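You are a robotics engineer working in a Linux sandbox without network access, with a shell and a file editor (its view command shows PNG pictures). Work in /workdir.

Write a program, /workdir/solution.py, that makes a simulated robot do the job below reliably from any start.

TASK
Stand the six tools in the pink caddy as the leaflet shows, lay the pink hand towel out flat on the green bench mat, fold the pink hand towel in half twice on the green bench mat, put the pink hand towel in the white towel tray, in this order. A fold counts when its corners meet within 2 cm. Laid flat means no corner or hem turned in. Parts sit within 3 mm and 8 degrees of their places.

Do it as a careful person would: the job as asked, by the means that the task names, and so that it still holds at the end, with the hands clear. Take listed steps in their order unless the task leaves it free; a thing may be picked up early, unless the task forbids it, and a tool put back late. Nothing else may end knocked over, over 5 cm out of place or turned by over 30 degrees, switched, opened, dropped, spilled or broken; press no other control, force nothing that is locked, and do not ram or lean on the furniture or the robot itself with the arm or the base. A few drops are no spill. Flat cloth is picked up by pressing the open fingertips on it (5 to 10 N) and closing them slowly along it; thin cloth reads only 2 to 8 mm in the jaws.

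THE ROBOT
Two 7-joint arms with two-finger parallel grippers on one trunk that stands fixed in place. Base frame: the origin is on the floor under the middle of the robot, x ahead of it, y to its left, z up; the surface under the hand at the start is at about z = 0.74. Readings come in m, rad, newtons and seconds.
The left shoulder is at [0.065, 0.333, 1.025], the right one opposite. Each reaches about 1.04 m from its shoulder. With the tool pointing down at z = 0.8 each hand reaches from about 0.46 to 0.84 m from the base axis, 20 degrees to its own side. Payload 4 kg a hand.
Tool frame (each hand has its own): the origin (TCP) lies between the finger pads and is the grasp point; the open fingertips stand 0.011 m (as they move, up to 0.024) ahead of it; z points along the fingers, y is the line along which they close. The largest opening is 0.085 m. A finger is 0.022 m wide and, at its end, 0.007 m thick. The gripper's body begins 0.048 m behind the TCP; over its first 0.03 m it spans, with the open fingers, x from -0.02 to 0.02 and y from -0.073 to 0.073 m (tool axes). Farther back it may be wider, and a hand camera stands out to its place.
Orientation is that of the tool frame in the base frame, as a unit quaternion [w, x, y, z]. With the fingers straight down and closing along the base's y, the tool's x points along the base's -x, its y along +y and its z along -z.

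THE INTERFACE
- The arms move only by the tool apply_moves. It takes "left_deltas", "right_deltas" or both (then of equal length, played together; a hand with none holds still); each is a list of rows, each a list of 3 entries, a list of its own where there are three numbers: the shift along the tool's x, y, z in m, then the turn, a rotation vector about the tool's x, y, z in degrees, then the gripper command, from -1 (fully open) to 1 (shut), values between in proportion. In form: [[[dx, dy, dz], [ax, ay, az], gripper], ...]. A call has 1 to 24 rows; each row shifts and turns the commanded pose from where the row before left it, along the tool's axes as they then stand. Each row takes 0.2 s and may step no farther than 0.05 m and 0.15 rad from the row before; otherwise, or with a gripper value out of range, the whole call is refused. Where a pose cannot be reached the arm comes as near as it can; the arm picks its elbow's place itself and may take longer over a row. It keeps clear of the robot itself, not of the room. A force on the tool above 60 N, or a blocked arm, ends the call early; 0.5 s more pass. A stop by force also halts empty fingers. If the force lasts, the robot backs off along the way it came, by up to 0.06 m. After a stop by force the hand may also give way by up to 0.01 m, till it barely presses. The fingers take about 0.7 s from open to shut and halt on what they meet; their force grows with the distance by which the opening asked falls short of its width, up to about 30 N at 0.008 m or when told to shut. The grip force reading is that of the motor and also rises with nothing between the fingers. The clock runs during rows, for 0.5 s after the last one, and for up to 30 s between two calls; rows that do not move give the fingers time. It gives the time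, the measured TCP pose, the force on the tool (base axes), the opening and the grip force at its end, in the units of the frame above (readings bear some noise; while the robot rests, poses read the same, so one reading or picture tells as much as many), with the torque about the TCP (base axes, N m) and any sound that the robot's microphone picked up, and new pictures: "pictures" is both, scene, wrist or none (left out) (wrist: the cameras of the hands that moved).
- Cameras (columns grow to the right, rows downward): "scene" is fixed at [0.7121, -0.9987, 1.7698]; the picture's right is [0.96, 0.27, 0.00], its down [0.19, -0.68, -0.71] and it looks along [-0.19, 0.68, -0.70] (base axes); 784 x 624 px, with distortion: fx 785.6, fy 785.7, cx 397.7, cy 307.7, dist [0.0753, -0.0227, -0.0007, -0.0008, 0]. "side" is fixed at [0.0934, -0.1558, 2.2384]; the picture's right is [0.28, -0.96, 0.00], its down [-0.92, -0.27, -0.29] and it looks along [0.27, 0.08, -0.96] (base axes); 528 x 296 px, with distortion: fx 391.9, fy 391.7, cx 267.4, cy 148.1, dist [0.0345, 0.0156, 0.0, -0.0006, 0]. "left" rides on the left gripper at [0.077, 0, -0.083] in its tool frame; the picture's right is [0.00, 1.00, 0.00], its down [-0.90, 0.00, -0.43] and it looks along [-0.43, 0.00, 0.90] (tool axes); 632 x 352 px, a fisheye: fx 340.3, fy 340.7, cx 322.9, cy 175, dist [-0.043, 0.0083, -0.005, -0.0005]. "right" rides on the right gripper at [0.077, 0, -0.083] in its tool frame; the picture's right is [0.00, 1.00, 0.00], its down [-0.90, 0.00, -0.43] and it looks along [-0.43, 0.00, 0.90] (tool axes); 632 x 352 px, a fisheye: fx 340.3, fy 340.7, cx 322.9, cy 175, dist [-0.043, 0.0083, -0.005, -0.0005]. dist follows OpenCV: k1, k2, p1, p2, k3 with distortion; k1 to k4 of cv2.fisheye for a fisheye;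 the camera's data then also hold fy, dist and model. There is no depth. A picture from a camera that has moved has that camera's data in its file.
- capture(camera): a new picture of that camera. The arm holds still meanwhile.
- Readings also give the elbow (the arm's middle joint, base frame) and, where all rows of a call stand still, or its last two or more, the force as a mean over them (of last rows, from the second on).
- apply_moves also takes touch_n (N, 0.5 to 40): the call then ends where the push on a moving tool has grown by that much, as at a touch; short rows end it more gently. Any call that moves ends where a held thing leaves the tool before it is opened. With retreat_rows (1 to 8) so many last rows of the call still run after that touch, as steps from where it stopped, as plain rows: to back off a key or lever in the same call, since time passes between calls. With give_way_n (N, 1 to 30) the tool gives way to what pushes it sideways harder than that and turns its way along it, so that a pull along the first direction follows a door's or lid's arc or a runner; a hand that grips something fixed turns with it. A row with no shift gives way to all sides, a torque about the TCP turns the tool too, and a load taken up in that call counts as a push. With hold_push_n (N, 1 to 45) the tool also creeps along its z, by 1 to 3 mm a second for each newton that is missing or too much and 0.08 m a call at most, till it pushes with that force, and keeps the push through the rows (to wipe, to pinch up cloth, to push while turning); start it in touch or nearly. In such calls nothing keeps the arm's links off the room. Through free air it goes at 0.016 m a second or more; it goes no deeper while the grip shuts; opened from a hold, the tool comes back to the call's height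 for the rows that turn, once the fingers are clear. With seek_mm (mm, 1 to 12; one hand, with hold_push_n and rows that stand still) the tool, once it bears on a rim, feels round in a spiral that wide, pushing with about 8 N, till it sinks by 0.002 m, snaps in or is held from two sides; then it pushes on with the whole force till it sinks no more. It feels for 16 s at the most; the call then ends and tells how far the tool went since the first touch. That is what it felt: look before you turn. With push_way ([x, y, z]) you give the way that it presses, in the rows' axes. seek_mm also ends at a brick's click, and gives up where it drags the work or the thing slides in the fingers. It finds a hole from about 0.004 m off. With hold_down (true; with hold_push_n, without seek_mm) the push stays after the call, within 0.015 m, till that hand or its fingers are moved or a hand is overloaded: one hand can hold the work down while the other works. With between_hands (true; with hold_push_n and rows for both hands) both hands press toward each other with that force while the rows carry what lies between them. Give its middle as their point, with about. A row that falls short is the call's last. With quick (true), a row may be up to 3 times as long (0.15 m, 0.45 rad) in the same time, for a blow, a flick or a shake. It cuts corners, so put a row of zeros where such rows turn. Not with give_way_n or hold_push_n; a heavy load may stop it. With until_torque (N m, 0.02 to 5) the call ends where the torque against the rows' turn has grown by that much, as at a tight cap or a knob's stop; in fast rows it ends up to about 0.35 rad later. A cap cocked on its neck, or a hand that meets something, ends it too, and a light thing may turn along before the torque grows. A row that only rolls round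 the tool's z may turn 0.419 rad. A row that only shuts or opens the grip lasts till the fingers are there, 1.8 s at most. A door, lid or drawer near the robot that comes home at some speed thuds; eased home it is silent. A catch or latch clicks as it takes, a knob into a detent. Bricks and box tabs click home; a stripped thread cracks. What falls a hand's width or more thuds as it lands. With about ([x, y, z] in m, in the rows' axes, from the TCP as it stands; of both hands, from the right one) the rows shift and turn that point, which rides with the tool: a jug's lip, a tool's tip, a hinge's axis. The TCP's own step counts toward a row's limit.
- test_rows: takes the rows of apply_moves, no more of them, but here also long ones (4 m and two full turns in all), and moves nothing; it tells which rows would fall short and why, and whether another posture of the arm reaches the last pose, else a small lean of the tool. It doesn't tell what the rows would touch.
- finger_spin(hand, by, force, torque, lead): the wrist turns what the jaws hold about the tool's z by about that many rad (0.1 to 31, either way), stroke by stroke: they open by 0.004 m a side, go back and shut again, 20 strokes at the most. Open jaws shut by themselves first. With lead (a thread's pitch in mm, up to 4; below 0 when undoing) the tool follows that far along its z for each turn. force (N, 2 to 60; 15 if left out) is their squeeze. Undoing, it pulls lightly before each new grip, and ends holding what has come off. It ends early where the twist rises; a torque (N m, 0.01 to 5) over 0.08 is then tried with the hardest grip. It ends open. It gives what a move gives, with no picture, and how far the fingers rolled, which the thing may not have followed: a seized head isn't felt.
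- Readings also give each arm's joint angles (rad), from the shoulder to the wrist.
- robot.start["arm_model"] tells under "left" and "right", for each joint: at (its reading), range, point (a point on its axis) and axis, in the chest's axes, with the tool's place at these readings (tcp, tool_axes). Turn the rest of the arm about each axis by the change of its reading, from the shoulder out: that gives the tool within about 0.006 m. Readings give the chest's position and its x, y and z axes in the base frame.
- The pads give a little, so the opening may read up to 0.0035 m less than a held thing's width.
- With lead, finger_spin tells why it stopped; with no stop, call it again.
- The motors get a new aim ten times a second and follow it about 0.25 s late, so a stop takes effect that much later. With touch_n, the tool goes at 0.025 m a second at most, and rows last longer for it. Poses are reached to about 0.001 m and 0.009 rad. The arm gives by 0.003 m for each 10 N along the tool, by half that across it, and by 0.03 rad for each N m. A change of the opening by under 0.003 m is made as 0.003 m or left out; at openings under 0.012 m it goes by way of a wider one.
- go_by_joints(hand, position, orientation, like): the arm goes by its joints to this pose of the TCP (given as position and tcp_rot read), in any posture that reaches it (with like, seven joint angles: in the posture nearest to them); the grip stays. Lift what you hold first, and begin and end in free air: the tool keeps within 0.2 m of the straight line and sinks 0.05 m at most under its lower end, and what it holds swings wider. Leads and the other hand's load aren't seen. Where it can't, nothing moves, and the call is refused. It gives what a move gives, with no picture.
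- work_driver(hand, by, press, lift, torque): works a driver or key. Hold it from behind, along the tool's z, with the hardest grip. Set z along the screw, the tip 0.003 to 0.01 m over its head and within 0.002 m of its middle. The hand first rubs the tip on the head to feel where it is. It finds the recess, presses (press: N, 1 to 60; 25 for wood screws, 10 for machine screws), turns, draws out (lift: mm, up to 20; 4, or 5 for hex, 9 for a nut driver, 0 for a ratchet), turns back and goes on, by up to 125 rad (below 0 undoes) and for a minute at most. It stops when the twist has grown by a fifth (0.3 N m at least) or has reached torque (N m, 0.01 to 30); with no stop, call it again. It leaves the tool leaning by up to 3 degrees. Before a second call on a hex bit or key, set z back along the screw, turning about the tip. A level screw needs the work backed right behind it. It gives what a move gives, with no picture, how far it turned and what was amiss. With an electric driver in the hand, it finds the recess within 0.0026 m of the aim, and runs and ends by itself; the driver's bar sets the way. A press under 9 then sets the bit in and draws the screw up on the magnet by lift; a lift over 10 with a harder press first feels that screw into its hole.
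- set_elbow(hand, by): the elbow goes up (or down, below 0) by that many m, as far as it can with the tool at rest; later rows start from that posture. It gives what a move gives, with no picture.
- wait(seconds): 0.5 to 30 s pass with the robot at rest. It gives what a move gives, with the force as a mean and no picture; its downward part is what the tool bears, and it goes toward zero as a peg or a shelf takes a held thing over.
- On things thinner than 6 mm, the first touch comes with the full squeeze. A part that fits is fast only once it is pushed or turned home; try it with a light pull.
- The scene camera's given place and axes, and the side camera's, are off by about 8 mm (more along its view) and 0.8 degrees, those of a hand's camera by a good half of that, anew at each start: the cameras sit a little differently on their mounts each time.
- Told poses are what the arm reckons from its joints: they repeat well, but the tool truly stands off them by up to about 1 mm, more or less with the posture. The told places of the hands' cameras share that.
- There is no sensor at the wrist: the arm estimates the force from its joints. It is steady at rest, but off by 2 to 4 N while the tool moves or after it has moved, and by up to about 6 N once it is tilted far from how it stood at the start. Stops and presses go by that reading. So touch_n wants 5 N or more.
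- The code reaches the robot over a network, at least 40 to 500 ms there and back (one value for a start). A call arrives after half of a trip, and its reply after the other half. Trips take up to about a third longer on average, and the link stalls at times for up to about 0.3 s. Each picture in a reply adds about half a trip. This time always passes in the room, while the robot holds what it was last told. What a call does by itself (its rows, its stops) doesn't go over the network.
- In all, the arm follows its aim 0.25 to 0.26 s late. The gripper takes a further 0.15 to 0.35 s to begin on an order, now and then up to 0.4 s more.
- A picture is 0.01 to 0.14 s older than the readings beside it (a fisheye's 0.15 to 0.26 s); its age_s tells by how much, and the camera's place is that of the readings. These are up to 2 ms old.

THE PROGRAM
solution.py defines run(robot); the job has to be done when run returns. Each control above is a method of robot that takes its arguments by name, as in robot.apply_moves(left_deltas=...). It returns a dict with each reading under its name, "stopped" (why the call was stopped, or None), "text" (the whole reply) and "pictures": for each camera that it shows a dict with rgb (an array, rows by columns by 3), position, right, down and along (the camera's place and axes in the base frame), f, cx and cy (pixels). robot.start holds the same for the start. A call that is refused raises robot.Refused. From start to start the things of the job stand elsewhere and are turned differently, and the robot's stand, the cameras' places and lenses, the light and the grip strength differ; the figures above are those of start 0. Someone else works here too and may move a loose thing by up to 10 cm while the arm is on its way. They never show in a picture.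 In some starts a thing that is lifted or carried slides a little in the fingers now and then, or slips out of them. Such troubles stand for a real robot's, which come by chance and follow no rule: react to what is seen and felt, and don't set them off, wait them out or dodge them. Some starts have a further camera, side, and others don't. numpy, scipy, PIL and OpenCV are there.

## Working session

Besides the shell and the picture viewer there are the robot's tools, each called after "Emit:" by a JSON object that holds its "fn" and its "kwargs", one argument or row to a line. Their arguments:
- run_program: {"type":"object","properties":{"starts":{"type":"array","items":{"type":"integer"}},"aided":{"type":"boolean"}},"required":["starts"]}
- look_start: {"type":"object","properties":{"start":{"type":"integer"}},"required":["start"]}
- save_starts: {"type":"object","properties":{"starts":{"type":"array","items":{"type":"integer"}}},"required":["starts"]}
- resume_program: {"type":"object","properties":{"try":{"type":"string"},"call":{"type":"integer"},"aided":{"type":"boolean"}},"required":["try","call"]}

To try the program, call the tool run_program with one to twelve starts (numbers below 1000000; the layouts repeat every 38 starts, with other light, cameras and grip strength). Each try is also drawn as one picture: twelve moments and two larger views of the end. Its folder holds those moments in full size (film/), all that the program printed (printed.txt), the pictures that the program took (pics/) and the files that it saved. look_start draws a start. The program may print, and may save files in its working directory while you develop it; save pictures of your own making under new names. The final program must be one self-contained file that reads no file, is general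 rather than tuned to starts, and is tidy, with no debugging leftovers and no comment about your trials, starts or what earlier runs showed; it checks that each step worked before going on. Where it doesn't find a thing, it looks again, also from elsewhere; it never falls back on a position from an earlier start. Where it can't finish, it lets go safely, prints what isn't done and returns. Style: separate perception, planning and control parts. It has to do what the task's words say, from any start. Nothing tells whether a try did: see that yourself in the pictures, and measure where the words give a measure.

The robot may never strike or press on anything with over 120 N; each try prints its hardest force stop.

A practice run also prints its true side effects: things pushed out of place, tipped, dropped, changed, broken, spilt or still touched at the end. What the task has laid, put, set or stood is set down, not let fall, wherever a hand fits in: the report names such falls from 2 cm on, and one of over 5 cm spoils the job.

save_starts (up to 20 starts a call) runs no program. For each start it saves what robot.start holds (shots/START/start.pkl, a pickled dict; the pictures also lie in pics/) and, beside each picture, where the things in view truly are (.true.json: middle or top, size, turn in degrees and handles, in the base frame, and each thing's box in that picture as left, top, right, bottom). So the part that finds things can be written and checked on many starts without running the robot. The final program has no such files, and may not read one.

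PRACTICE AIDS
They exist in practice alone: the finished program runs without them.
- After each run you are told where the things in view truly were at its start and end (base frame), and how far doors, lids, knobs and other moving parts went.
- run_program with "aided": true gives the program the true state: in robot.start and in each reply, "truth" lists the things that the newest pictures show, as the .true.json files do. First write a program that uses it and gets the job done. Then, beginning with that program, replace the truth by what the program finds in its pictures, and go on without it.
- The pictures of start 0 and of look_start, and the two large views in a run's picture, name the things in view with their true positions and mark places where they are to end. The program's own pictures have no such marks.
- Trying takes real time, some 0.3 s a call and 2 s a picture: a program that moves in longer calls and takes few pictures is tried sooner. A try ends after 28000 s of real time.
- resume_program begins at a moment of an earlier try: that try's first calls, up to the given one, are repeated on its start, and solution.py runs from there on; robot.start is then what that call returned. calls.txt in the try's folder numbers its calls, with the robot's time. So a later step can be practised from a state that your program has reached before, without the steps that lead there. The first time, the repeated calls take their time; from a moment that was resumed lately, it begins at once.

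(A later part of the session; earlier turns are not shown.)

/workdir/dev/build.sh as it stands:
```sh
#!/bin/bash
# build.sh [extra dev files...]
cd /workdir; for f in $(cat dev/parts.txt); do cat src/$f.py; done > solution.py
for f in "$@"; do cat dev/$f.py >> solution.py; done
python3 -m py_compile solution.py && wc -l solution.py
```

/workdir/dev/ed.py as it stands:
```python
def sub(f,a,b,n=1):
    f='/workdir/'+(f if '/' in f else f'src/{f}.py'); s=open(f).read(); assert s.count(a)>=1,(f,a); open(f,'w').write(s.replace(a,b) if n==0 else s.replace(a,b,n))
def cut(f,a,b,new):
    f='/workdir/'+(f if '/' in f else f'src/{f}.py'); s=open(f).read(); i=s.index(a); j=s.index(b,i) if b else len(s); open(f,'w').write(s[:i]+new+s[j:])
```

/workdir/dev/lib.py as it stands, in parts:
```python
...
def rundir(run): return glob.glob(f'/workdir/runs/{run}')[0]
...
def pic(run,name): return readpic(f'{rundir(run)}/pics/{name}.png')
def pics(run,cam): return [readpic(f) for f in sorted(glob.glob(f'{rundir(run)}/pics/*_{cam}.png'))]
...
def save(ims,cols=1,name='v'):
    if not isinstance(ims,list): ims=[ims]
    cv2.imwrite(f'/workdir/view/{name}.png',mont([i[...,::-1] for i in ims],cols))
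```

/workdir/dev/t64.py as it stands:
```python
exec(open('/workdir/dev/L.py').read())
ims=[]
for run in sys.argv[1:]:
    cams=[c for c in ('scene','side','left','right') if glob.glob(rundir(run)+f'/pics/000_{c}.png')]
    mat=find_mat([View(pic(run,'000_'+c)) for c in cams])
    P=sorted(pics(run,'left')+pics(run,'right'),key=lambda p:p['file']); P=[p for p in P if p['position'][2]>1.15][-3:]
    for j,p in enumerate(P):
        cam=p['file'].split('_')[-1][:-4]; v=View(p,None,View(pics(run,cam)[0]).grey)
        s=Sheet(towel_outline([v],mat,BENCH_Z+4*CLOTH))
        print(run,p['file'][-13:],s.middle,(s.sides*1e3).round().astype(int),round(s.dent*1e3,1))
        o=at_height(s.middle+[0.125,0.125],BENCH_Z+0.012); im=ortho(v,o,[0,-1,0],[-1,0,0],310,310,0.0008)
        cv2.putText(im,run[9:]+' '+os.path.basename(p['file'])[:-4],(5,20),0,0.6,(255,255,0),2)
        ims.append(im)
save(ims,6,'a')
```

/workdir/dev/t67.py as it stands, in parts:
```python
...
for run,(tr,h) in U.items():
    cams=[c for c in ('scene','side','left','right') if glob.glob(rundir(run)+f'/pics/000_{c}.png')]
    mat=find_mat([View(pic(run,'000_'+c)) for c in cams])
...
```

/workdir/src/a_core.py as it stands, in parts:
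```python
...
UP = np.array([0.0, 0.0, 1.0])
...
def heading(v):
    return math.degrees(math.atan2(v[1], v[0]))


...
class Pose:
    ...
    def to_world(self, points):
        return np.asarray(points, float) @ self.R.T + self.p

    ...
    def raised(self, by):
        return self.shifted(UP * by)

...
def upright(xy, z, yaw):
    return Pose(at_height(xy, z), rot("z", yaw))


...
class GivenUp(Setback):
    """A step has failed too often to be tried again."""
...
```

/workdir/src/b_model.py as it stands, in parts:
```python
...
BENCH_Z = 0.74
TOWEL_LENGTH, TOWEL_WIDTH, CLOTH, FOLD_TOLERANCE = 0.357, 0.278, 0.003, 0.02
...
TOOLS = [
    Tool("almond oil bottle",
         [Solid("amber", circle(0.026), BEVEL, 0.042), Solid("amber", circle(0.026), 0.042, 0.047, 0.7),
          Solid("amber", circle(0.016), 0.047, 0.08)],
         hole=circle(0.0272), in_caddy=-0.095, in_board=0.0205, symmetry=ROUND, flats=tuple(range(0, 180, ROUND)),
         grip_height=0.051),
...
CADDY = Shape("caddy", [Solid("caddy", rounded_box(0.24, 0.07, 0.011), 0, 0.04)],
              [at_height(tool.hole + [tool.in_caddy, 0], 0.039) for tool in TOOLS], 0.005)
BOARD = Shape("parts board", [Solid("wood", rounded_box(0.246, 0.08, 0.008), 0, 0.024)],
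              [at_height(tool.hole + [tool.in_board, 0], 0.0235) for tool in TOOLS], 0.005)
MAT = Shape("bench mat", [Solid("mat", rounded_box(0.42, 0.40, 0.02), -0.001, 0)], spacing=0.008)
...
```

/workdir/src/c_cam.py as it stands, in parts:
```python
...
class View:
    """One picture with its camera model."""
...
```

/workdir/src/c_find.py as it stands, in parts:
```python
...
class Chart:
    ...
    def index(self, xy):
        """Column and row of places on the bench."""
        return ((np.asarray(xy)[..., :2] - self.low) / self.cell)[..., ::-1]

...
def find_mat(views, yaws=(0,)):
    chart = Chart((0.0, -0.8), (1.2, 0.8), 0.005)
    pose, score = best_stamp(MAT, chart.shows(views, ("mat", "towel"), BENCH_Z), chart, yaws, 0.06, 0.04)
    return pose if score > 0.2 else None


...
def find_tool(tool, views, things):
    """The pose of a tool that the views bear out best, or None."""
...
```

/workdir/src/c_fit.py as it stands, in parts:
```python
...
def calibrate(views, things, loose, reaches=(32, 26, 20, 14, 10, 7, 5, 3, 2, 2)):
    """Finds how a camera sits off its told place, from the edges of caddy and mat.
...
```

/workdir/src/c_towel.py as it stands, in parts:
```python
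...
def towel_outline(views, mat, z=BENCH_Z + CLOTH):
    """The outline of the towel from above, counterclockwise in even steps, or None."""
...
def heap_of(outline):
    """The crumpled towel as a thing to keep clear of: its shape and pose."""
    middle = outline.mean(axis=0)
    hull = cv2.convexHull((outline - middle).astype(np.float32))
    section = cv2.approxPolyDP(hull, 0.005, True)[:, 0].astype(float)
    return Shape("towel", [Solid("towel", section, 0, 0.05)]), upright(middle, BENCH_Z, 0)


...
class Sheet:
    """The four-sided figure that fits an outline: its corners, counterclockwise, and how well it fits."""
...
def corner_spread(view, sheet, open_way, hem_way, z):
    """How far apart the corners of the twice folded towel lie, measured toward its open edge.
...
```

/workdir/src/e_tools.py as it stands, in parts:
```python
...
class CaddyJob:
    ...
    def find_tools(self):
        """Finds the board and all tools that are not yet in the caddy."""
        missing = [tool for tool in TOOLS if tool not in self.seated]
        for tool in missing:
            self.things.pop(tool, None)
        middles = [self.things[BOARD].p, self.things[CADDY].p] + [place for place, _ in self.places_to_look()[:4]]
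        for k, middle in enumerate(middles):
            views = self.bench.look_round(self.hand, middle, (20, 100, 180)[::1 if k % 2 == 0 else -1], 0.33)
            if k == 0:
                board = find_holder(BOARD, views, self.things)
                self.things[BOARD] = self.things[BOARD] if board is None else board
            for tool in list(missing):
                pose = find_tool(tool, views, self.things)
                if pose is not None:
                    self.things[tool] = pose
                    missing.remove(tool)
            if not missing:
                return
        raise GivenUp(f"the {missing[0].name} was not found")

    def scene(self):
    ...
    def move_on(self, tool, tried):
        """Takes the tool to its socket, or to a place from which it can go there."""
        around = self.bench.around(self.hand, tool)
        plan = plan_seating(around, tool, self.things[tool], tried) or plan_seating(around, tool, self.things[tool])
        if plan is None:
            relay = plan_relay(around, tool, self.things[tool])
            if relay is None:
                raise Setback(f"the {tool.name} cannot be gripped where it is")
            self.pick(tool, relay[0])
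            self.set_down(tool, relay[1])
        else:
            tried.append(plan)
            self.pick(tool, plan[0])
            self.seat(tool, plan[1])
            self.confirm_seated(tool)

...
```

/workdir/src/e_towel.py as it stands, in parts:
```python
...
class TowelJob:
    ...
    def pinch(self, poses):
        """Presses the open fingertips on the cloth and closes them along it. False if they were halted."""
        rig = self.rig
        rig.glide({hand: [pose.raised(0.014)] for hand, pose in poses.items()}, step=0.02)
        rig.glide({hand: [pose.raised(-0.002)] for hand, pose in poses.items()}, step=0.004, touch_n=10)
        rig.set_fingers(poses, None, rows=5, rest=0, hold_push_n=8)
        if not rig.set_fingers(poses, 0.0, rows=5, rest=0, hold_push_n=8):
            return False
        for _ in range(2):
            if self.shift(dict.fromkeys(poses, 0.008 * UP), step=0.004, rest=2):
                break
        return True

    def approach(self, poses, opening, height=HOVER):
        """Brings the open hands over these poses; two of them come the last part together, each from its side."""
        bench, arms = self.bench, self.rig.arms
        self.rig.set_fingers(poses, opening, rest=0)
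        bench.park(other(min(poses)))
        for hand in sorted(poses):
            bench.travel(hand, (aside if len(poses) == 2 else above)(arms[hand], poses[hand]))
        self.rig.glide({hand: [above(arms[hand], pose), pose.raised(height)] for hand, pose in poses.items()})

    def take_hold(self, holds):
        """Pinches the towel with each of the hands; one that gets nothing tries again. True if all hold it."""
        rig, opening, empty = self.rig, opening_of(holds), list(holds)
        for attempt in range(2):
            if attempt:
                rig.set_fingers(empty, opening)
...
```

View /workdir/runs/078_start865397/film.png

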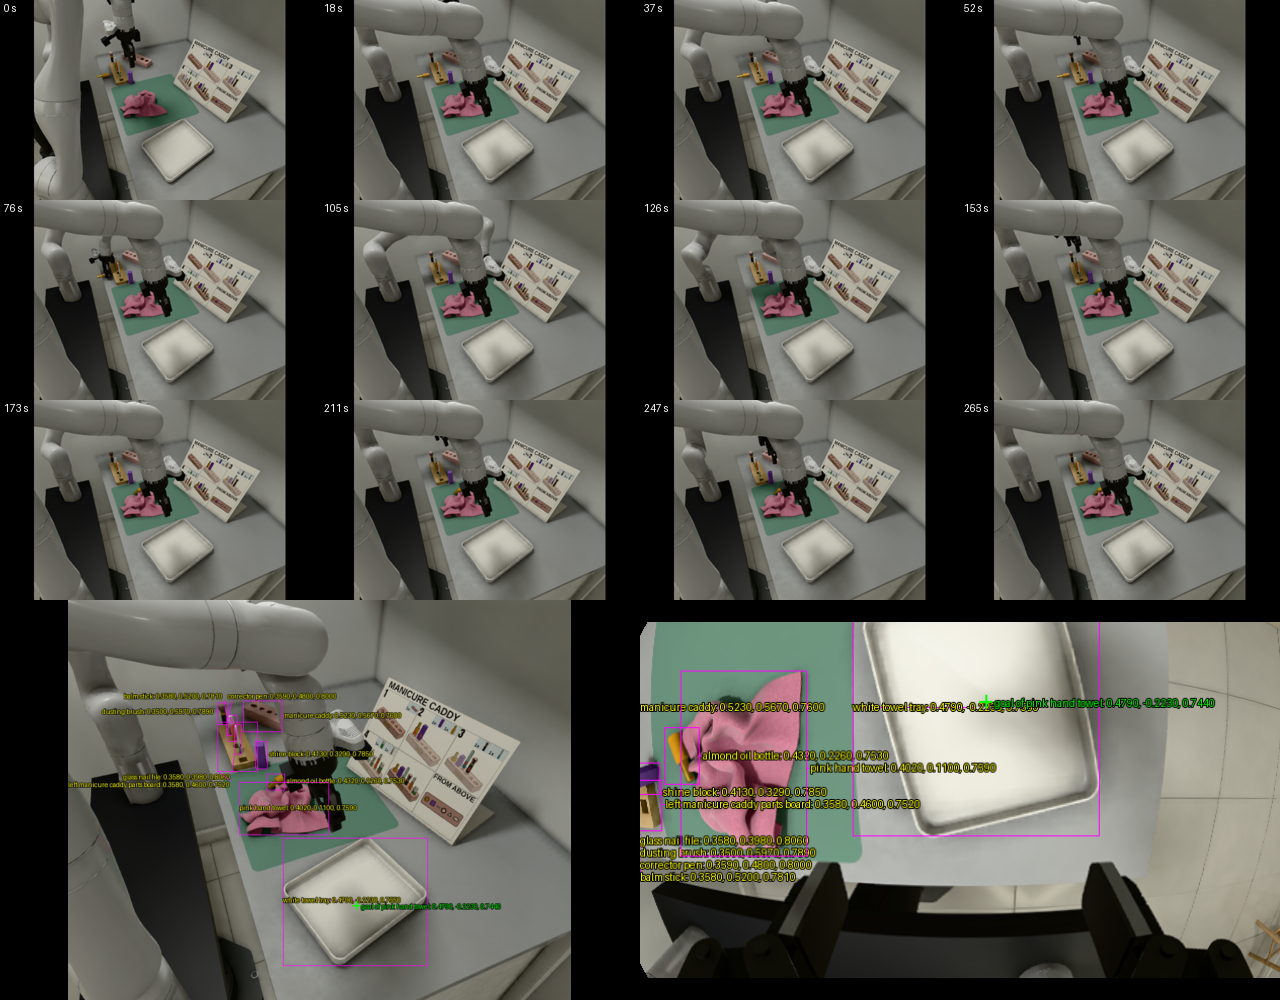

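```bash
cd /workdir && cat dev/L.py | head -60; cat > dev/t68.py <<'EOF'
exec(open('/workdir/dev/L.py').read())
run='078_start865397'
save([pic(run,n+'_left')['rgb'] for n in ('047','052','061','063','068','071','074','076','079')],3,'a')
EOF
timeout 60 python3 dev/t68.py; sed -n 195,271p src/d_plan.py; sed -n 130,195p src/c_find.py
```

```text
exec(open('/workdir/dev/lib.py').read())
cal=pickle.load(open('/workdir/dev/cal005.pkl','rb'))
TN={t.name:t for t in TOOLS}
def true_world(T):
    W={}
    for t in TOOLS:
        x=T.get(t.name)
        if x and not x['tilt']: W[t]=upright(x['centre'],x['foot_top_z'][0],x['yaw'])
    for sh,n in((CADDY,'manicure caddy'),(BOARD,'left manicure caddy parts board')): W[sh]=upright(T[n]['centre'],0.74,T[n]['yaw'])
    W[MAT]=upright(T['green bench mat']['top'],0.74,0); W[TRAY]=upright(T['towel tray']['top'],0.74,T['towel tray']['yaw'])
    return W
def overlay(s,sc=2,im=None,col=(0,255,255)):
    if im is None: im=cv2.resize(s.view.rgb,None,fx=sc,fy=sc,interpolation=cv2.INTER_CUBIC)
    for pts,al,c,mid,h in expected_edges(s):
        for u in s.view.project(s.pose.to_world(pts),s.camera): cv2.circle(im,(int((u[0]+.5)*sc),int((u[1]+.5)*sc)),1 if sc>2 else 0,col,-1)
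    return im
def draw(v,W,sc=2):
    im=None
    for sh,P in W.items(): im=overlay(Sighting(v,sh,P,without(W,sh)),sc,im)
    return im

def err(P,Q,per=360):
    if P is None: return 'None'
    return f"({(P.p[0]-Q.p[0])*1e3:.1f},{(P.p[1]-Q.p[1])*1e3:.1f},{(P.p[2]-Q.p[2])*1e3:.0f},{wrap(P.yaw-Q.yaw,per):.1f})"

def mkview(src):
    p,me,g,w,H=src; v=View(p,me,g)
    if H is not None: v.blank_out(gripper(w).solids[:6],Pose(*H),3)
    return v
def helds(pat):
    for f in sorted(glob.glob(f'/workdir/runs/{pat}_held.pkl')):
        d=pickle.load(open(f,'rb')); d['f']=f.split('/')[-2][:12]+'/'+f.split('/')[-1][:4]; d['tool']=TN[d['tool']]; d['held']=Pose(*d['held']); d['hand']=Pose(*d['hand']); yield d
def mount(run):
    l=[x for x in open(rundir(run)+'/log.txt') if ' calibrate' in x][0]; return np.array([float(t) for t in l.split('[')[1].split(']')[0].split()][:6])*1e-3
def views(run,cam='left'):
    P=pics(run,cam); g=View(P[0]).grey; me=mount(run) if cam=='left' else None
    for p in P[1:]:
        v=View(p,me,g); v.file=p['file']; yield v
def crop(im,uv,half,sc):
    im=cv2.copyMakeBorder(im,half*sc,half*sc,half*sc,half*sc,0); x,y=int(uv[0]*sc),int(uv[1]*sc); return im[y:y+2*half*sc,x:x+2*half*sc]

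def picking_merit(around, tool, pose, grip):
    body = pose.to_world(np.outer(np.linspace(0.4, 1.0, 6), UP * tool.height))
    return approach_merit(around, grip.on(tool, pose), grip.opening(tool), 0.03, body)


def seat_in_caddy(tool, caddy, turn):
    return socket(tool, CADDY, caddy) @ Pose(np.zeros(3), rot("z", turn))


def seating_merit(around, tool, held, opening, turn):
    seat = seat_in_caddy(tool, around.things[CADDY], turn)
    rim = socket(tool, CADDY, around.things[CADDY]).to_world(at_height(tool.hole, SOCKET_DEPTH))
    return approach_merit(around, seat @ held.inverse(), opening, CADDY.height, rim, {tool: held})


def plan_seating(around, tool, pose, tried=()):
    """The grip that serves best both to pick the tool and to stand it in the caddy, and its turn there."""
    best, most = None, -np.inf
    height = tool.grip_height if stands(pose) else tool.lying_height or tool.grip_height
    for tilt in range(0 if stands(pose) else 40 if tool.lying_height else 32, 65, 8):
        if most > 2 * BEST_MERIT - 0.0004 * tilt - 0.002:
            break
        seatings = {}
        flats = tool.flats if stands(pose) else [tool.lying_flat]
        for flat, side, pitch in itertools.product(flats, (0, 180), {tilt, -tilt}):
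            grip = Grip(flat + side, pitch, height)
            held = grip.on(tool, pose).inverse() @ pose
            picking = picking_merit(around, tool, pose, grip)
            for turn in range(0, 360, tool.symmetry) if picking is not None else ():
                key = ((grip.turn + turn) % 360, pitch)
                if key not in seatings:
                    seatings[key] = seating_merit(around, tool, held, grip.opening(tool), turn)
                if seatings[key] is not None and (grip, turn) not in tried:
                    twist = abs(wrap(seat_in_caddy(tool, around.things[CADDY], turn).yaw - pose.yaw)) * stands(pose)
                    merit = picking + seatings[key] - 0.0004 * tilt - 0.00001 * twist
                    if merit > most:
                        best, most = (grip, turn), merit
    return best


def free_spots(things, count):
    """Places on the mat and beside it that are farthest from all things, the freest first."""
    chart = Chart(things[MAT].p[:2] + [-0.13, -0.1], things[MAT].p[:2] + [0.12, 0.5], 0.01)
    room = np.min([off_footprint(shape, pose, chart.xy) if stands(pose)
                   else np.linalg.norm(chart.xy - pose.to_world(UP * shape.height / 2)[:2], axis=-1) - shape.height / 2
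                   for shape, pose in without(things).items()], axis=0)
    spots = []
    while len(spots) < count and room.max() > 0.03:
        spots.append(chart.xy[np.unravel_index(room.argmax(), room.shape)])
        room[np.linalg.norm(chart.xy - spots[-1], axis=-1) < 0.06] = 0
    return spots


def plan_relay(around, tool, pose):
    """For a tool that cannot go to the caddy from where it is: a grip, and a better place to set it down."""
    if stands(pose):
        grips = [Grip(flat + side, sign * tilt, tool.grip_height) for tilt in (0, 16, 32)
                 for flat in tool.flats for side in (0, 180) for sign in (1, -1)]
    else:
        grips = [Grip(tool.lying_flat + side, sign * tilt, 0.2 * tool.height) for tilt in (90, 100, 80, 110, 70, 120)
                 for side in (0, 180) for sign in (1, -1)]
    merits = [picking_merit(around, tool, pose, grip) for grip in grips]
    grips = [grip for grip, merit in sorted(((g, m) for g, m in zip(grips, merits) if m is not None),
                                            key=lambda pair: -round(pair[1], 3))][:3]
    for spot in free_spots({**around.things, MAT: around.mat}, 6) if grips else ():
        toward_robot = heading(around.arm.shoulder[:2] - spot)
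        for turn in (0, 30, -30, 60, -60, 90, -90, 120, -120):
            bearing = toward_robot + turn
            rest = (upright(spot, BENCH_Z, bearing) if stands(pose)
                    else lying(tool, spot - direction(bearing) * tool.height / 2, bearing))
            if min(gap_between(tool, rest, *thing) for thing in around.things.items()) < 0.012:
                continue
            grip = next((grip for grip in grips if picking_merit(around, tool, rest, grip) is not None), None)
            if grip and plan_seating(around, tool, rest):
                return grip, rest
    return None
    return guesses


def stands(pose):
    return pose.R[2, 2] > 0.9


def find_tool(tool, views, things):
    """The pose of a tool that the views bear out best, or None."""
    best, most = None, 0.0
    for guess in tool_guesses(tool, views, things):
        in_socket = stands(guess) and guess.p[2] > BENCH_Z + BOARD_FLOOR / 2
        pose, fit = track(tool, guess, views, things, leeway=(0.001, 0.001, 0.01) if in_socket else (0.005, 0.005, 0.2))
        if in_socket:
            possible = np.linalg.norm(pose.p - guess.p) < 0.005
        else:
            possible = not stands(pose) or all(off_footprint(holder, things[holder], pose.p) > 0
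                                               for holder in (BOARD, CADDY) if holder in things)
        colours = likeness(tool, pose.p[None], pose.R[:, 2], views)[0]
        score = colours * fit.share * math.sqrt(fit.met)
        if possible and fit.met >= 20 and fit.share > 0.25 and colours > 0.2 and score > most:
            best, most = guess if in_socket else pose, score
    return best


def find_held(tool, held, hand, view, others, pushed):
    """How a tool sits in the hand, where it last sat as held; None if the view does not show it there.

    It may sit a little across the pads, may have slid along its length or, once it has been pushed, may have tipped.
    The less likely such a slip is, the more clearly the picture has to show it.
    """
    pads = Pose([0, 0, 0.008])

    def placed(across, slide, tip, turn, roll, sideways=0.0):
        in_pads = pads.nudged([across, sideways, 0, roll, tip, 0]) @ pads.inverse()
        return in_pads @ held.nudged([0, 0, -slide, 0, 0, turn])

    def sighting(x):
        pose = placed(*x[:6])
        return Sighting(view, tool, hand @ Pose(pose.p, np.diag([1, 1 - x[6], 1]) @ pose.R), others, by_colour=False)

    kinds = [(np.zeros((1, 3)), 0.0), (np.outer([-3, -2, 2, 3], [0.0006, 0, 0]), 0.02),
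             (np.outer(np.arange(-7 if pushed else 2, 15), [0, 0.002, 0]), 0.12 if pushed else 0.05)]
    if pushed:
        kinds.append((np.outer(np.radians(np.arange(-20, 21)), [0, 0, 1]), 0.12))
    turns, rolls = (np.radians(np.arange(-24, 30, 12)), (-0.06, 0, 0.06)) if tool.creased else ([0], [0])
    leeway = [0.0007, 0.001, 0.006, *((0.1, 0.02) if tool.creased else (0.003, 0.005)), 0.0004, tool.give / 8 + 1e-4]
    found = []
    for turn, roll, (slips, doubt) in itertools.product(turns, rolls, kinds):
        start = np.array([0, 0, 0, turn, roll, 0, tool.give])
        poses = [hand @ placed(*slip, turn, roll) for slip in slips]
        start[:3] = slips[edge_evidence(sighting(start), poses, blur=2, lengthwise=0.1).argmax()]
        x = start + fit_edges(lambda x: [sighting(start + x)], leeway, (3, 2, 2)).values
        clarity = edge_evidence(sighting(x), [sighting(x).pose])[0]
        found.append((clarity - doubt, clarity, x))
    _, clarity, x = max(found, key=lambda entry: entry[0])
    return placed(*x[:6]) if clarity > 0.6 else None


def seen_at(tool, pose, view, things):
    """How clearly (0 to 1) the view shows a tool within a millimetre or two of a pose; None if it is out of sight."""
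    def sighting(x):
        return Sighting(view, tool, slid(pose, x), without(things, tool), by_colour=False)

    fit = fit_edges(lambda x: [sighting(x)], (0.0008, 0.0008, 0.1 if tool.creased else 0.01), (4, 3, 2))
    return edge_evidence(sighting(fit.values), [slid(pose, fit.values)])[0] if fit.expected >= 30 else None
```

View /workdir/view/a.png

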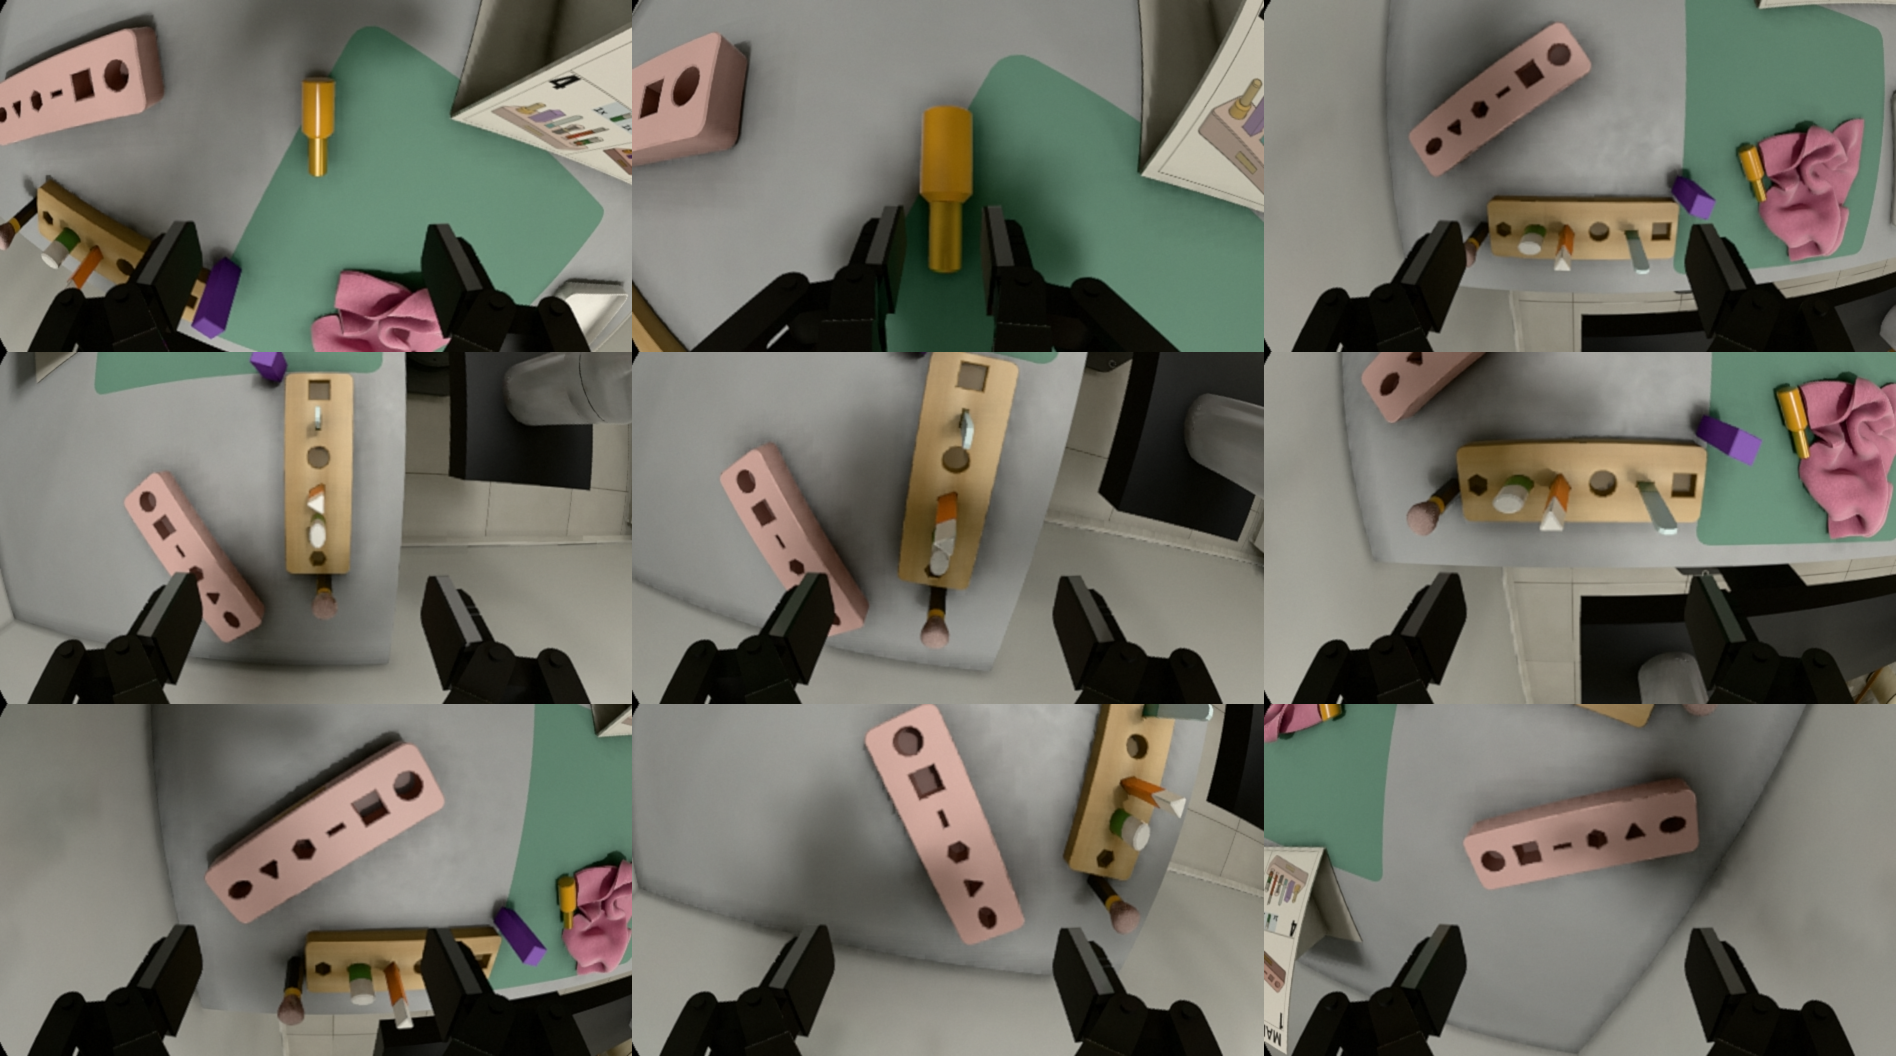

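```bash
cd /workdir && grep -n '"towel"\|towel_heap\|def without' -A1 src/*.py | head -60; sed -n 1,194p src/d_plan.py; sed -n 100,194p src/e_rig.py; cat src/f_run.py
```

```text
src/b_model.py:17:    "towel": ((-36, -7), (0.25, 1.1), (0.1, 2.0)),
src/b_model.py-18-    "washed-out towel": ((-62, -22), (0.1, 0.34), (0.9, 2.0)),
--
src/c_find.py:56:    pose, score = best_stamp(MAT, chart.shows(views, ("mat", "towel"), BENCH_Z), chart, yaws, 0.06, 0.04)
src/c_find.py-57-    return pose if score > 0.2 else None
--
src/c_fit.py:145:def without(things, *shapes):
src/c_fit.py-146-    return {shape: pose for shape, pose in things.items() if shape not in shapes and shape is not MAT}
--
src/c_towel.py:6:TOWEL_COLOURS = ("towel", "washed-out towel")
src/c_towel.py-7-
--
src/c_towel.py:58:    light, cloth = view.image.max(axis=-1), view.match("towel") > 0.5
src/c_towel.py-59-    if not cloth.any():
--
src/c_towel.py:63:    bright = colour_match(view.image_tones, "towel") * (light > 0.45 * np.median(light[cloth]))
src/c_towel.py-64-    return sample(bright, view.project(hand.to_world(pads))).mean(axis=0).max() > 0.15
--
src/c_towel.py:86:    return Shape("towel", [Solid("towel", section, 0, 0.05)]), upright(middle, BENCH_Z, 0)
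src/c_towel.py-87-
--
src/e_towel.py:322:        for shape in [shape for shape in self.things if shape.name == "towel"]:
src/e_towel.py-323-            del self.things[shape]


# ---------------------------------------------------------------- keeping clear

AMPLE = 0.03
CEILING = BENCH_Z + CADDY_FLOOR + max(tool.height for tool in TOOLS) + 0.025
ORIGIN = Pose(np.zeros(3))


def lowest(load, pose):
    """The height of the lowest point of a load (shapes with their poses in the hand's frame)."""
    return min((pose @ place).to_world(shape.wireframe)[:, 2].min() for shape, place in load.items())


def gap_between(shape, pose, other, other_pose):
    """The least distance between two things, up to AMPLE."""
    relative = other_pose.inverse() @ pose
    if np.linalg.norm(relative.p) > shape.extent + other.extent + AMPLE:
        return AMPLE
    points = relative.to_world(shape.wireframe)
    low, high = other.wireframe.min(axis=0) - 0.05, other.wireframe.max(axis=0) + 0.05
    points = points[((points > low) & (points < high)).all(axis=1)]
    if not len(points):
        return AMPLE
    return min(AMPLE, other.gaps(points).min(), shape.gaps(relative.to_local(other.wireframe)).min())


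class Surroundings:
    """What one arm has to keep clear of: things, furniture and the other arm."""

    def __init__(self, arm, things, other_arm=None, other_joints=None):
        self.arm, self.mat, self.things = arm, things[MAT], without(things)
        self.other_balls = other_arm and other_arm.balls(other_joints)
        self.other_hand = other_arm and other_arm.forward(other_joints)[0]

    def fixed_gap(self, points, radii=0.0):
        return min((FURNITURE.gaps(self.mat.to_local(points)) - radii).min(), (ROBOT_STAND.gaps(points) - radii).min())

    def gap(self, pose, load, q=None, ignore=()):
        """The least distance from the hand and its load, and with q from the arm, to anything."""
        gaps = [AMPLE]
        for shape, place in load.items():
            gaps.append(self.fixed_gap((pose @ place).to_world(shape.wireframe)))
            gaps += [gap_between(shape, pose @ place, *thing) for thing in without(self.things, *ignore).items()]
            if self.other_hand:
                gaps.append(gap_between(shape, pose @ place, gripper(FULL_OPENING), self.other_hand))
        if q is not None:
            centres, radii = self.arm.balls(q)
            gaps.append(self.fixed_gap(centres[4:], radii[4:]))
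            if self.other_balls:
                gaps.append(gap_of_balls((centres, radii), self.other_balls))
        return min(gaps)

    def leaflet_gap(self, pose, load):
        return min(LEAFLET_SPACE.gaps(self.mat.to_local((pose @ place).to_world(shape.wireframe))).min()
                   for shape, place in load.items())

    def ascent(self, pose, load, extra=0.0):
        """Poses that lead from this one up to where the hand and its load pass over everything."""
        rise = CEILING + extra - lowest(load, pose)
        heights = np.linspace(0, rise, math.ceil(rise / 0.025) + 1)[1:] if rise > 0.005 else []
        return [self.arm.within_reach(pose.raised(height)) for height in heights]


def gap_of_balls(first, second):
    distances = np.linalg.norm(first[0][:, None] - second[0][None], axis=-1)
    return (distances - first[1][:, None] - second[1][None]).min()


@dataclass
class Route:
    """Straight moves up, a swing of the joints (or a straight move) to above the goal, straight moves down."""
    up: list
    over: Pose
    posture: np.ndarray
    down: list
    gap: float
    straight: bool


def plan_route(around, start, q, goal, load):
    """The clearest way from the start, with the joints at q, to the goal; None if there is none."""
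    arm, best = around.arm, None
    for swing, extra in itertools.product((0.0, 0.5, -0.5), (0.0, 0.04, 0.1)):
        up, down = around.ascent(start, load, extra), ([goal] + around.ascent(goal, load, extra))[::-1]
        lifted, posture = [q] + (arm.follow(q, up) or []), arm.posture(down[0], swing)
        if posture is None or arm.follow(posture, down[1:]) is None:
            continue
        count = math.ceil(np.abs(posture - lifted[-1]).max() / 0.15) + 2
        gap = AMPLE
        for q_now in np.linspace(lifted[-1], posture, count)[1:]:
            pose = arm.forward(q_now)[0]
            gap = min(gap, around.gap(pose, load, q_now), lowest(load, pose) - BENCH_Z - 0.05,
                      max(around.leaflet_gap(pose, load), 0.0) + 0.008)
        if best is None or gap > best.gap + 0.003:
            best = Route(up, down[0], posture, down[1:], gap, np.abs(posture - lifted[-1]).max() < 0.25)
        if gap > 0.012:
            break
    return best


def plan_journey(around, start, q, goal, load):
    """A clear route to the goal, or two by way of the open air over the mat; else None."""
    def clear(route):
        return route is not None and route.gap > 0.002

    direct = plan_route(around, start, q, goal, load)
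    if clear(direct):
        return [direct]
    side = np.sign(around.arm.shoulder[1])
    for y, x, share in itertools.product((0.2, 0.05), (-0.05, 0.05), (0.0, 1.0)):
        stop = Pose(around.mat.p + [x, side * y, 0.3], start.toward(goal, share).R)
        first = plan_route(around, start, q, stop, load)
        second = plan_route(around, first.over, first.posture, goal, load) if clear(first) else None
        if clear(second):
            return [first, second]
    return None


def plan_look(around, target, yaw, height, pitch=0.0):
    """A hand pose from which its camera sees the target from so high, clear of the fingers."""
    load = {gripper(FULL_OPENING): ORIGIN}
    toward_middle = unit(around.mat.p + [-0.1, 0.1, 0] - at_height(target, BENCH_Z))
    for retreat, lean in itertools.product((0.0, 0.04, 0.08, 0.14, 0.22), (0, 10, -10, 20)):
        R = hand_axes(yaw, pitch + lean)
        ray = R @ rot("y", -17) @ UP
        eye = at_height(target, BENCH_Z) + ray * height / ray[2] + retreat * toward_middle
        pose = Pose(eye - R @ CAMERA_ON_HAND, R)
        pose = pose.raised(max(0.0, CEILING - lowest(load, pose)))
        q = around.arm.posture(pose)
        if q is not None and around.arm.joint_margin(q) > 0.1 and q[3] > 0.3:
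            if min(around.gap(pose, load, q), around.leaflet_gap(pose, load) + 0.01) > 0.02:
                return pose
    return None


# ---------------------------------------------------------------- gripping and standing tools

PLAY, PAD_LENGTH = 0.014, 0.025
BEST_MERIT = 0.02


@dataclass
class Grip:
    """The hand's turn and pitch against a tool, and how far from its foot the fingertips end."""
    turn: float
    pitch: float
    height: float

    def span(self, tool, length):
        """How far the tool reaches along the fingers' line, over that length from the fingertips up."""
        pieces = [solid for solid in tool.solids if solid.z1 > self.height and solid.z0 < self.height + length]
        return np.concatenate([solid.corners[:, :2] @ hand_axes(self.turn)[:2, 1] for solid in pieces])

    def width(self, tool):
        return np.ptp(self.span(tool, PAD_LENGTH))

    def opening(self, tool):
        """The opening with which the fingers come and go."""
        return np.ptp(self.span(tool, tool.height)) + PLAY

    def on(self, tool, pose):
        """The hand's pose for this grip on the tool."""
        R, span, width = hand_axes(self.turn, self.pitch), self.span(tool, PAD_LENGTH), self.width(tool)
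        tips = np.array([[x, y, fingertip_reach(width)] for x in (-0.011, 0.011) for y in (-width / 2, width / 2)])
        hand = pose @ Pose(R[:, 1] * (span.max() + span.min()) / 2 + UP * (self.height - (tips @ R[2]).min()), R)
        return hand.raised(max(0.0, BENCH_Z + 0.001 - hand.to_world(tips)[:, 2].min()))


def approach_merit(around, pose, opening, plumb, watched, carried=None):
    """How good it is to come down to this pose: room on the way, and a free view of the watched points.

    The last stretch, as long as plumb, has to be straight down. None if the pose will not do.
    """
    arm, hand = around.arm, gripper(opening)
    q = arm.posture(pose)
    if q is None or arm.joint_margin(q) < 0.12 or pose.R[2, 2] > -0.25:
        return None
    if np.linalg.norm(arm.within_reach(pose.raised(plumb)).p[:2] - pose.p[:2]) > 1e-4:
        return None
    low_things = [shape for shape in around.things if not isinstance(shape, Tool)]
    behind_fingers = pose.to_world(hand.wireframe[hand.wireframe[:, 2] < -0.02])
    gap = around.gap(pose, {hand: ORIGIN}, q, ignore=low_things)
    if min([gap, behind_fingers[:, 2].min() - BENCH_Z - 0.003]
           + [gap_between(hand, pose, shape, around.things[shape]) for shape in low_things]) < 0.0015:
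        return None
    load = {hand: ORIGIN, **(carried or {})}
    way = around.ascent(pose, load, 0.01)
    gap = min([gap] + [around.gap(step, load, ignore=low_things) for step in way[:5]])
    if gap < 0.0015 or arm.follow(q, way) is None:
        return None
    seen = in_sight(watched, pose.raised(plumb).to_world(CAMERA_ON_HAND), without(around.things, *low_things)).mean()
    return min(gap, 0.012) + 0.008 * seen + 0.2 * min(around.leaflet_gap(pose, {hand: ORIGIN}), 0.0)


def other(hand):
    return HANDS[1 - HANDS.index(hand)]


class Bench:
    """What is known of the things on the bench, and moves that keep clear of them."""

    def __init__(self, rig):
        self.rig, self.things, self.held = rig, {}, {hand: {} for hand in HANDS}

    def around(self, hand, *ignored):
        things = {shape: pose for shape, pose in self.things.items() if shape not in ignored}
        return Surroundings(self.rig.arms[hand], things, self.rig.arms[other(hand)], self.rig.joints(other(hand)))

    def load(self, hand):
        return {gripper(max(self.rig.opening[hand], self.rig.width(hand))): ORIGIN, **self.held[hand]}

    def travel(self, hand, goal):
        """Takes the hand to a pose by way of the free air above the things."""
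        rig = self.rig
        routes = plan_journey(self.around(hand), rig.pose(hand), rig.joints(hand), goal, self.load(hand))
        if routes is None:
            raise NoWay(f"the {hand} hand has no clear way")
        for route in routes:
            if route.straight:
                arrived = rig.glide({hand: route.up + [route.over] + route.down})
            else:
                arrived = ((not route.up or rig.glide({hand: route.up})) and rig.swing(hand, route.over, route.posture)
                           and (not route.down or rig.glide({hand: route.down})))
            if not arrived:
                break
        if np.linalg.norm(rig.pose(hand).p - goal.p) > 0.01:
            raise Setback(f"the {hand} hand was stopped on its way")

    def rise(self, hand):
        way = self.around(hand).ascent(self.rig.pose(hand), self.load(hand))
        if way:
            self.rig.glide({hand: way})

    def look_at(self, hand, target, yaw, height, pitch=0.0):
        """A view of the target, or None where the hand cannot get to such a place."""
        pose = plan_look(self.around(hand), target, yaw, height, pitch)
        if pose is None:
            return None
        if not self.held[hand] and self.rig.opening[hand] < FULL_OPENING:
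            self.rise(hand)
            self.rig.set_fingers([hand], FULL_OPENING, rest=0)
        try:
            self.travel(hand, pose)
        except NoWay:
            return None
        return self.rig.look(hand)

    def look_round(self, hand, target, yaws, height):
        views = [self.look_at(hand, target, yaw, height) for yaw in yaws]
        return [view for view in views if view is not None]

    def park(self, hand):
        """Takes the hand up and to its own side."""
        side = 1 if hand == "left" else -1
        for x, y in itertools.product((-0.08, 0.0, 0.08), (0.33, 0.25)):
            pose = Pose(self.things[MAT].p + [x, side * y, 0.3], hand_axes(180, 10))
            pose = self.rig.arms[hand].within_reach(pose)
            if np.linalg.norm(self.rig.pose(hand).p - pose.p) < 0.005:
                return
            if self.rig.arms[hand].posture(pose) is not None:
                return self.travel(hand, pose)

    def search(self, hand, finder, targets, what):
        """Looks from one place after another till the finder finds its thing in the view."""
        for target, yaw in targets:
            view = self.look_at(hand, target, yaw, 0.42, 12)
            found = None if view is None else finder(view)
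            if found is not None:
                return found
        raise Setback(f"the {what} was not found")

    def find_mat(self):
        """Finds the mat, which also places the furniture, and the towel that lies on it."""
        rig, yaws = self.rig, (0, 30, 45, 60)
        views = [rig.view(camera, picture) for camera, picture in rig.robot.start["pictures"].items()]
        mat = find_mat(views, yaws)
        for hand in HANDS if mat is None else ():
            rig.glide({hand: [rig.pose(hand).raised(0.06) @ Pose(np.zeros(3), rot("y", 15))]})
            views += [rig.look(hand), rig.look("scene")]
            mat = find_mat(views, yaws)
        if mat is None:
            raise Setback("the mat was not found")
        if abs(mat.yaw) > 15:
            raise Setback("the bench stands at a slant, where only one hand reaches the mat")
        self.things[MAT] = mat
        outline = towel_outline(views, mat, BENCH_Z + 0.015)
        if outline is not None:
            self.things.update([heap_of(outline)])


def run(robot):
    bench = Bench(Rig(robot))
    jobs = [CaddyJob(bench), TowelJob(bench)]
    try:
        bench.find_mat()
        for job in jobs:
            job.run()
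    except Setback as setback:
        print(f"Stopped, as {setback}. Not done: {'; '.join(step for job in jobs for step in job.undone())}.")
        for job in jobs:
            with contextlib.suppress(Setback):
                job.put_back()
    for hand in HANDS if MAT in bench.things else ():
        with contextlib.suppress(Setback):
            bench.park(hand)
```

```bash
cd /workdir && sed -n 75,88p src/c_towel.py; sed -n 1,173p src/c_fit.py | grep -n "def track" -A14; cat > dev/t68.py <<'EOF'
exec(open('/workdir/dev/L.py').read())
import time
run='078_start865397'
cams=[c for c in ('scene','side','left','right') if glob.glob(rundir(run)+f'/pics/000_{c}.png')]
vs={c:View(pic(run,'000_'+c)) for c in cams}
mat=find_mat(list(vs.values())); g=vs['left'].grey
heap=heap_of(towel_outline(list(vs.values()),mat,BENCH_Z+0.015))
things={MAT:mat,CADDY:upright((0.523,0.567),0.74,123),BOARD:upright((0.358,0.46),0.74,-90)}
err_,poses,fit=calibrate([View(pic(run,n+'_left'),None,g) for n in ('011','013','016')],things,[CADDY,MAT]); print(err_,fit.share)
things.update(poses)
names=[p['file'][-12:-9] for p in pics(run,'left')]; print(names)
i=names.index('066'); tool=TOOLS[0]
for k in range(i,len(names),3):
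    V=[View(pic(run,n+'_left'),err_,g) for n in names[k:k+3]]
    for th in ({**things,heap[0]:heap[1]},things):
        t=time.time(); p=find_tool(tool,V,th); print(names[k],len(th),None if p is None else (p.to_world(UP*tool.height/2).round(3),heading(p.R[:2,2])),round(time.time()-t,1))
print(heap[1].p, heap[0].footprint)
EOF
timeout 100 python3 dev/t68.py
```

```text
def seen_whole(outline, view):
    """Whether the view shows the bench all round the outline."""
    outward = unit(np.roll(outline, -3, axis=0) - np.roll(outline, 3, axis=0))[:, ::-1] * [1, -1]
    return (view.covers(at_height(outline + 0.005 * outward, BENCH_Z)) < 0.5).sum() < 3


def heap_of(outline):
    """The crumpled towel as a thing to keep clear of: its shape and pose."""
    middle = outline.mean(axis=0)
    hull = cv2.convexHull((outline - middle).astype(np.float32))
    section = cv2.approxPolyDP(hull, 0.005, True)[:, 0].astype(float)
    return Shape("towel", [Solid("towel", section, 0, 0.05)]), upright(middle, BENCH_Z, 0)


149:def track(shape, pose, views, things, reaches=(8, 5, 3, 2), leeway=(0.004, 0.004, 0.1)):
150-    """Refines the pose of a thing on the bench. Gives the pose and the fit."""
151-    others = without(things, shape)
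152-    if isinstance(shape, Tool) and shape.symmetry == ROUND and pose.R[2, 2] > 0.9:
153-        leeway = (leeway[0], leeway[1], 1e-4)
154-    fit = fit_edges(lambda x: [Sighting(view, shape, slid(pose, x), others) for view in views], leeway, reaches)
155-    return slid(pose, fit.values), fit
156-
157-
158-def calibrate(views, things, loose, reaches=(32, 26, 20, 14, 10, 7, 5, 3, 2, 2)):
159-    """Finds how a camera sits off its told place, from the edges of caddy and mat.
160-
161-    The poses of the loose things are found along with it. Gives the error, these poses and the fit.
162-    """
163-    def poses(x):
[ 0.0054  0.0051 -0.004   0.0054 -0.0025 -0.0091] 0.823327615780446
['000', '005', '008', '011', '013', '016', '019', '021', '024', '027', '030', '047', '052', '061', '063', '066', '068', '071', '074', '076', '079', '082', '084', '086', '089', '091', '093', '095', '098', '100', '103', '105', '107']
066 4 None 0.7
066 3 (array([0.433, 0.224, 0.753]), -153.53321496625696) 0.6
074 4 None 0.7
074 3 (array([0.43 , 0.223, 0.753]), 35.30327055789676) 0.6
082 4 None 0.7
082 3 (array([0.433, 0.225, 0.753]), -152.70045037068664) 0.7
089 4 None 0.6
089 3 (array([0.434, 0.225, 0.753]), -153.30362634184686) 0.6
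095 4 None 0.6
095 3 None 0.6
103 4 None 0.6
103 3 (array([0.434, 0.226, 0.753]), -153.93762798465943) 0.7
[0.4187 0.1167 0.74  ] [[-0.0628  0.1107]
 [-0.118   0.0382]
 [-0.1271  0.0063]
 [-0.1183 -0.0779]
 [-0.0965 -0.0946]
 [ 0.0462 -0.1216]
 [ 0.1089 -0.1216]
 [ 0.1012  0.0732]
 [ 0.0889  0.1003]
 [ 0.0572  0.1361]]
```

```bash
cd /workdir && cat > /tmp/e.py <<'EOF'
exec(open('/workdir/dev/ed.py').read())
sub('src/e_tools.py', '''            for tool in list(missing):
                pose = find_tool(tool, views, self.things)
                if pose is not None:
                    self.things[tool] = pose
                    missing.remove(tool)
            if not missing:
                return
        raise GivenUp(f"the {missing[0].name} was not found")
''', '''            for _ in range(2):
                for tool in list(missing):
                    pose = find_tool(tool, views, self.things)
                    if pose is not None:
                        self.things[tool] = pose
                        missing.remove(tool)
                if not missing:
                    return
                if not self.disregard_towel():
                    break
        raise GivenUp(f"the {missing[0].name} was not found")

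    def disregard_towel(self):
        """Keeps only the towel's footprint, so that a tool against it can be seen and gripped. False if already so."""
        heaps = {shape: pose.raised(-2 * shape.height) for shape, pose in self.things.items()
                 if shape.name == "towel" and pose.p[2] >= BENCH_Z}
        self.things.update(heaps)
        return bool(heaps)
''')
sub('src/e_tools.py', '''            if relay is None:
                raise Setback''', '''            if relay is None:
                self.disregard_towel()
                raise Setback''')
EOF
python3 /tmp/e.py; dev/build.sh; cat > dev/t69.py <<'EOF'
exec(open('/workdir/dev/L.py').read())
U={'41660':(15,180),'669029':(10.8,0),'726580':(19.2,180),'796136':(18,0),'839663':(11.2,0),'175607':(18.4,0),'552445':(23,0)}
for run,(tr,h) in U.items():
    run='078_start'+run
    cams=[c for c in ('scene','side','left','right') if glob.glob(rundir(run)+f'/pics/000_{c}.png')]
    mat=find_mat([View(pic(run,'000_'+c)) for c in cams])
    P=sorted(pics(run,'left')+pics(run,'right'),key=lambda p:p['file']); P=[p for p in P if p['position'][2]>1.15][-3:]
    for j,p in enumerate(P):
        cam=p['file'].split('_')[-1][:-4]; v=View(p,None,View(pics(run,cam)[0]).grey)
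        s=Sheet(towel_outline([v],mat,BENCH_Z+4*CLOTH))
        print(run,tr,p['file'][-13:],(s.sides*1e3).round(),[round(1e3*corner_spread(v,s,o,hh,BENCH_Z+4*CLOTH)) for o,hh in (((90,h),) if j else ((90,0),(90,180),(-90,0),(-90,180)))],round(s.dent*1e3,1))
EOF
timeout 100 python3 dev/t69.py; timeout 60 python3 dev/t64.py 078_start552445 078_start726580 078_start796136
```

```text
2813 solution.py
078_start41660 15 /283_left.png [184. 141. 179. 148.] [6, 10, 4, 16] 8.4
078_start41660 15 /296_left.png [150. 181. 141. 183.] [14] 7.5
078_start41660 15 /318_left.png [149. 178. 138. 187.] [10] 7.2
078_start669029 10.8 /310_left.png [133. 174. 149. 173.] [12, 0, 18, 0] 4.6
078_start669029 10.8 /323_left.png [181. 149. 172. 134.] [11] 3.6
078_start669029 10.8 343_right.png [166. 137. 177. 128.] [8] 3.4
078_start726580 19.2 /273_left.png [184. 140. 177. 148.] [6, 11, 2, 15] 4.3
078_start726580 19.2 /286_left.png [150. 176. 141. 177.] [13] 4.5
078_start726580 19.2 306_right.png [145. 175. 132. 175.] [6] 4.7
078_start796136 18 /299_left.png [132. 175. 151. 170.] [13, 0, 20, 0] 5.1
078_start796136 18 /313_left.png [133. 173. 148. 171.] [11] 3.4
078_start796136 18 333_right.png [134. 168. 145. 177.] [12] 3.7
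078_start839663 11.2 /271_left.png [137. 173. 148. 174.] [9, 6, 15, 0] 2.8
078_start839663 11.2 /285_left.png [136. 178. 149. 173.] [10] 3.8
078_start839663 11.2 305_right.png [140. 172. 146. 182.] [10] 4.1
078_start175607 18.4 /277_left.png [175. 138. 175. 134.] [7, 0, 0, 0] 6.2
078_start175607 18.4 /288_left.png [179. 137. 176. 136.] [6] 5.0
078_start175607 18.4 308_right.png [177. 139. 189. 140.] [6] 5.2
078_start552445 23 /277_left.png [178. 147. 170. 137.] [9, 0, 13, 0] 3.7
078_start552445 23 /290_left.png [182. 146. 176. 135.] [7] 5.0
078_start552445 23 311_right.png [174. 145. 176. 138.] [7] 2.4
078_start552445 /277_left.png [ 0.6489 -0.0154] [178 147 170 137] 3.7
078_start552445 /290_left.png [ 0.6901 -0.1692] [182 146 176 135] 5.0
078_start552445 311_right.png [ 0.6217 -0.376 ] [174 145 176 138] 2.4
078_start726580 /273_left.png [ 0.3375 -0.0375] [184 140 177 148] 4.3
078_start726580 /286_left.png [ 0.3159 -0.2286] [150 176 141 177] 4.5
078_start726580 306_right.png [ 0.42   -0.4153] [145 175 132 175] 4.7
078_start796136 /299_left.png [ 0.5937 -0.0706] [132 175 151 170] 5.1
078_start796136 /313_left.png [ 0.5238 -0.2788] [133 173 148 171] 3.4
078_start796136 333_right.png [ 0.5227 -0.4965] [134 168 145 177] 3.7
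```

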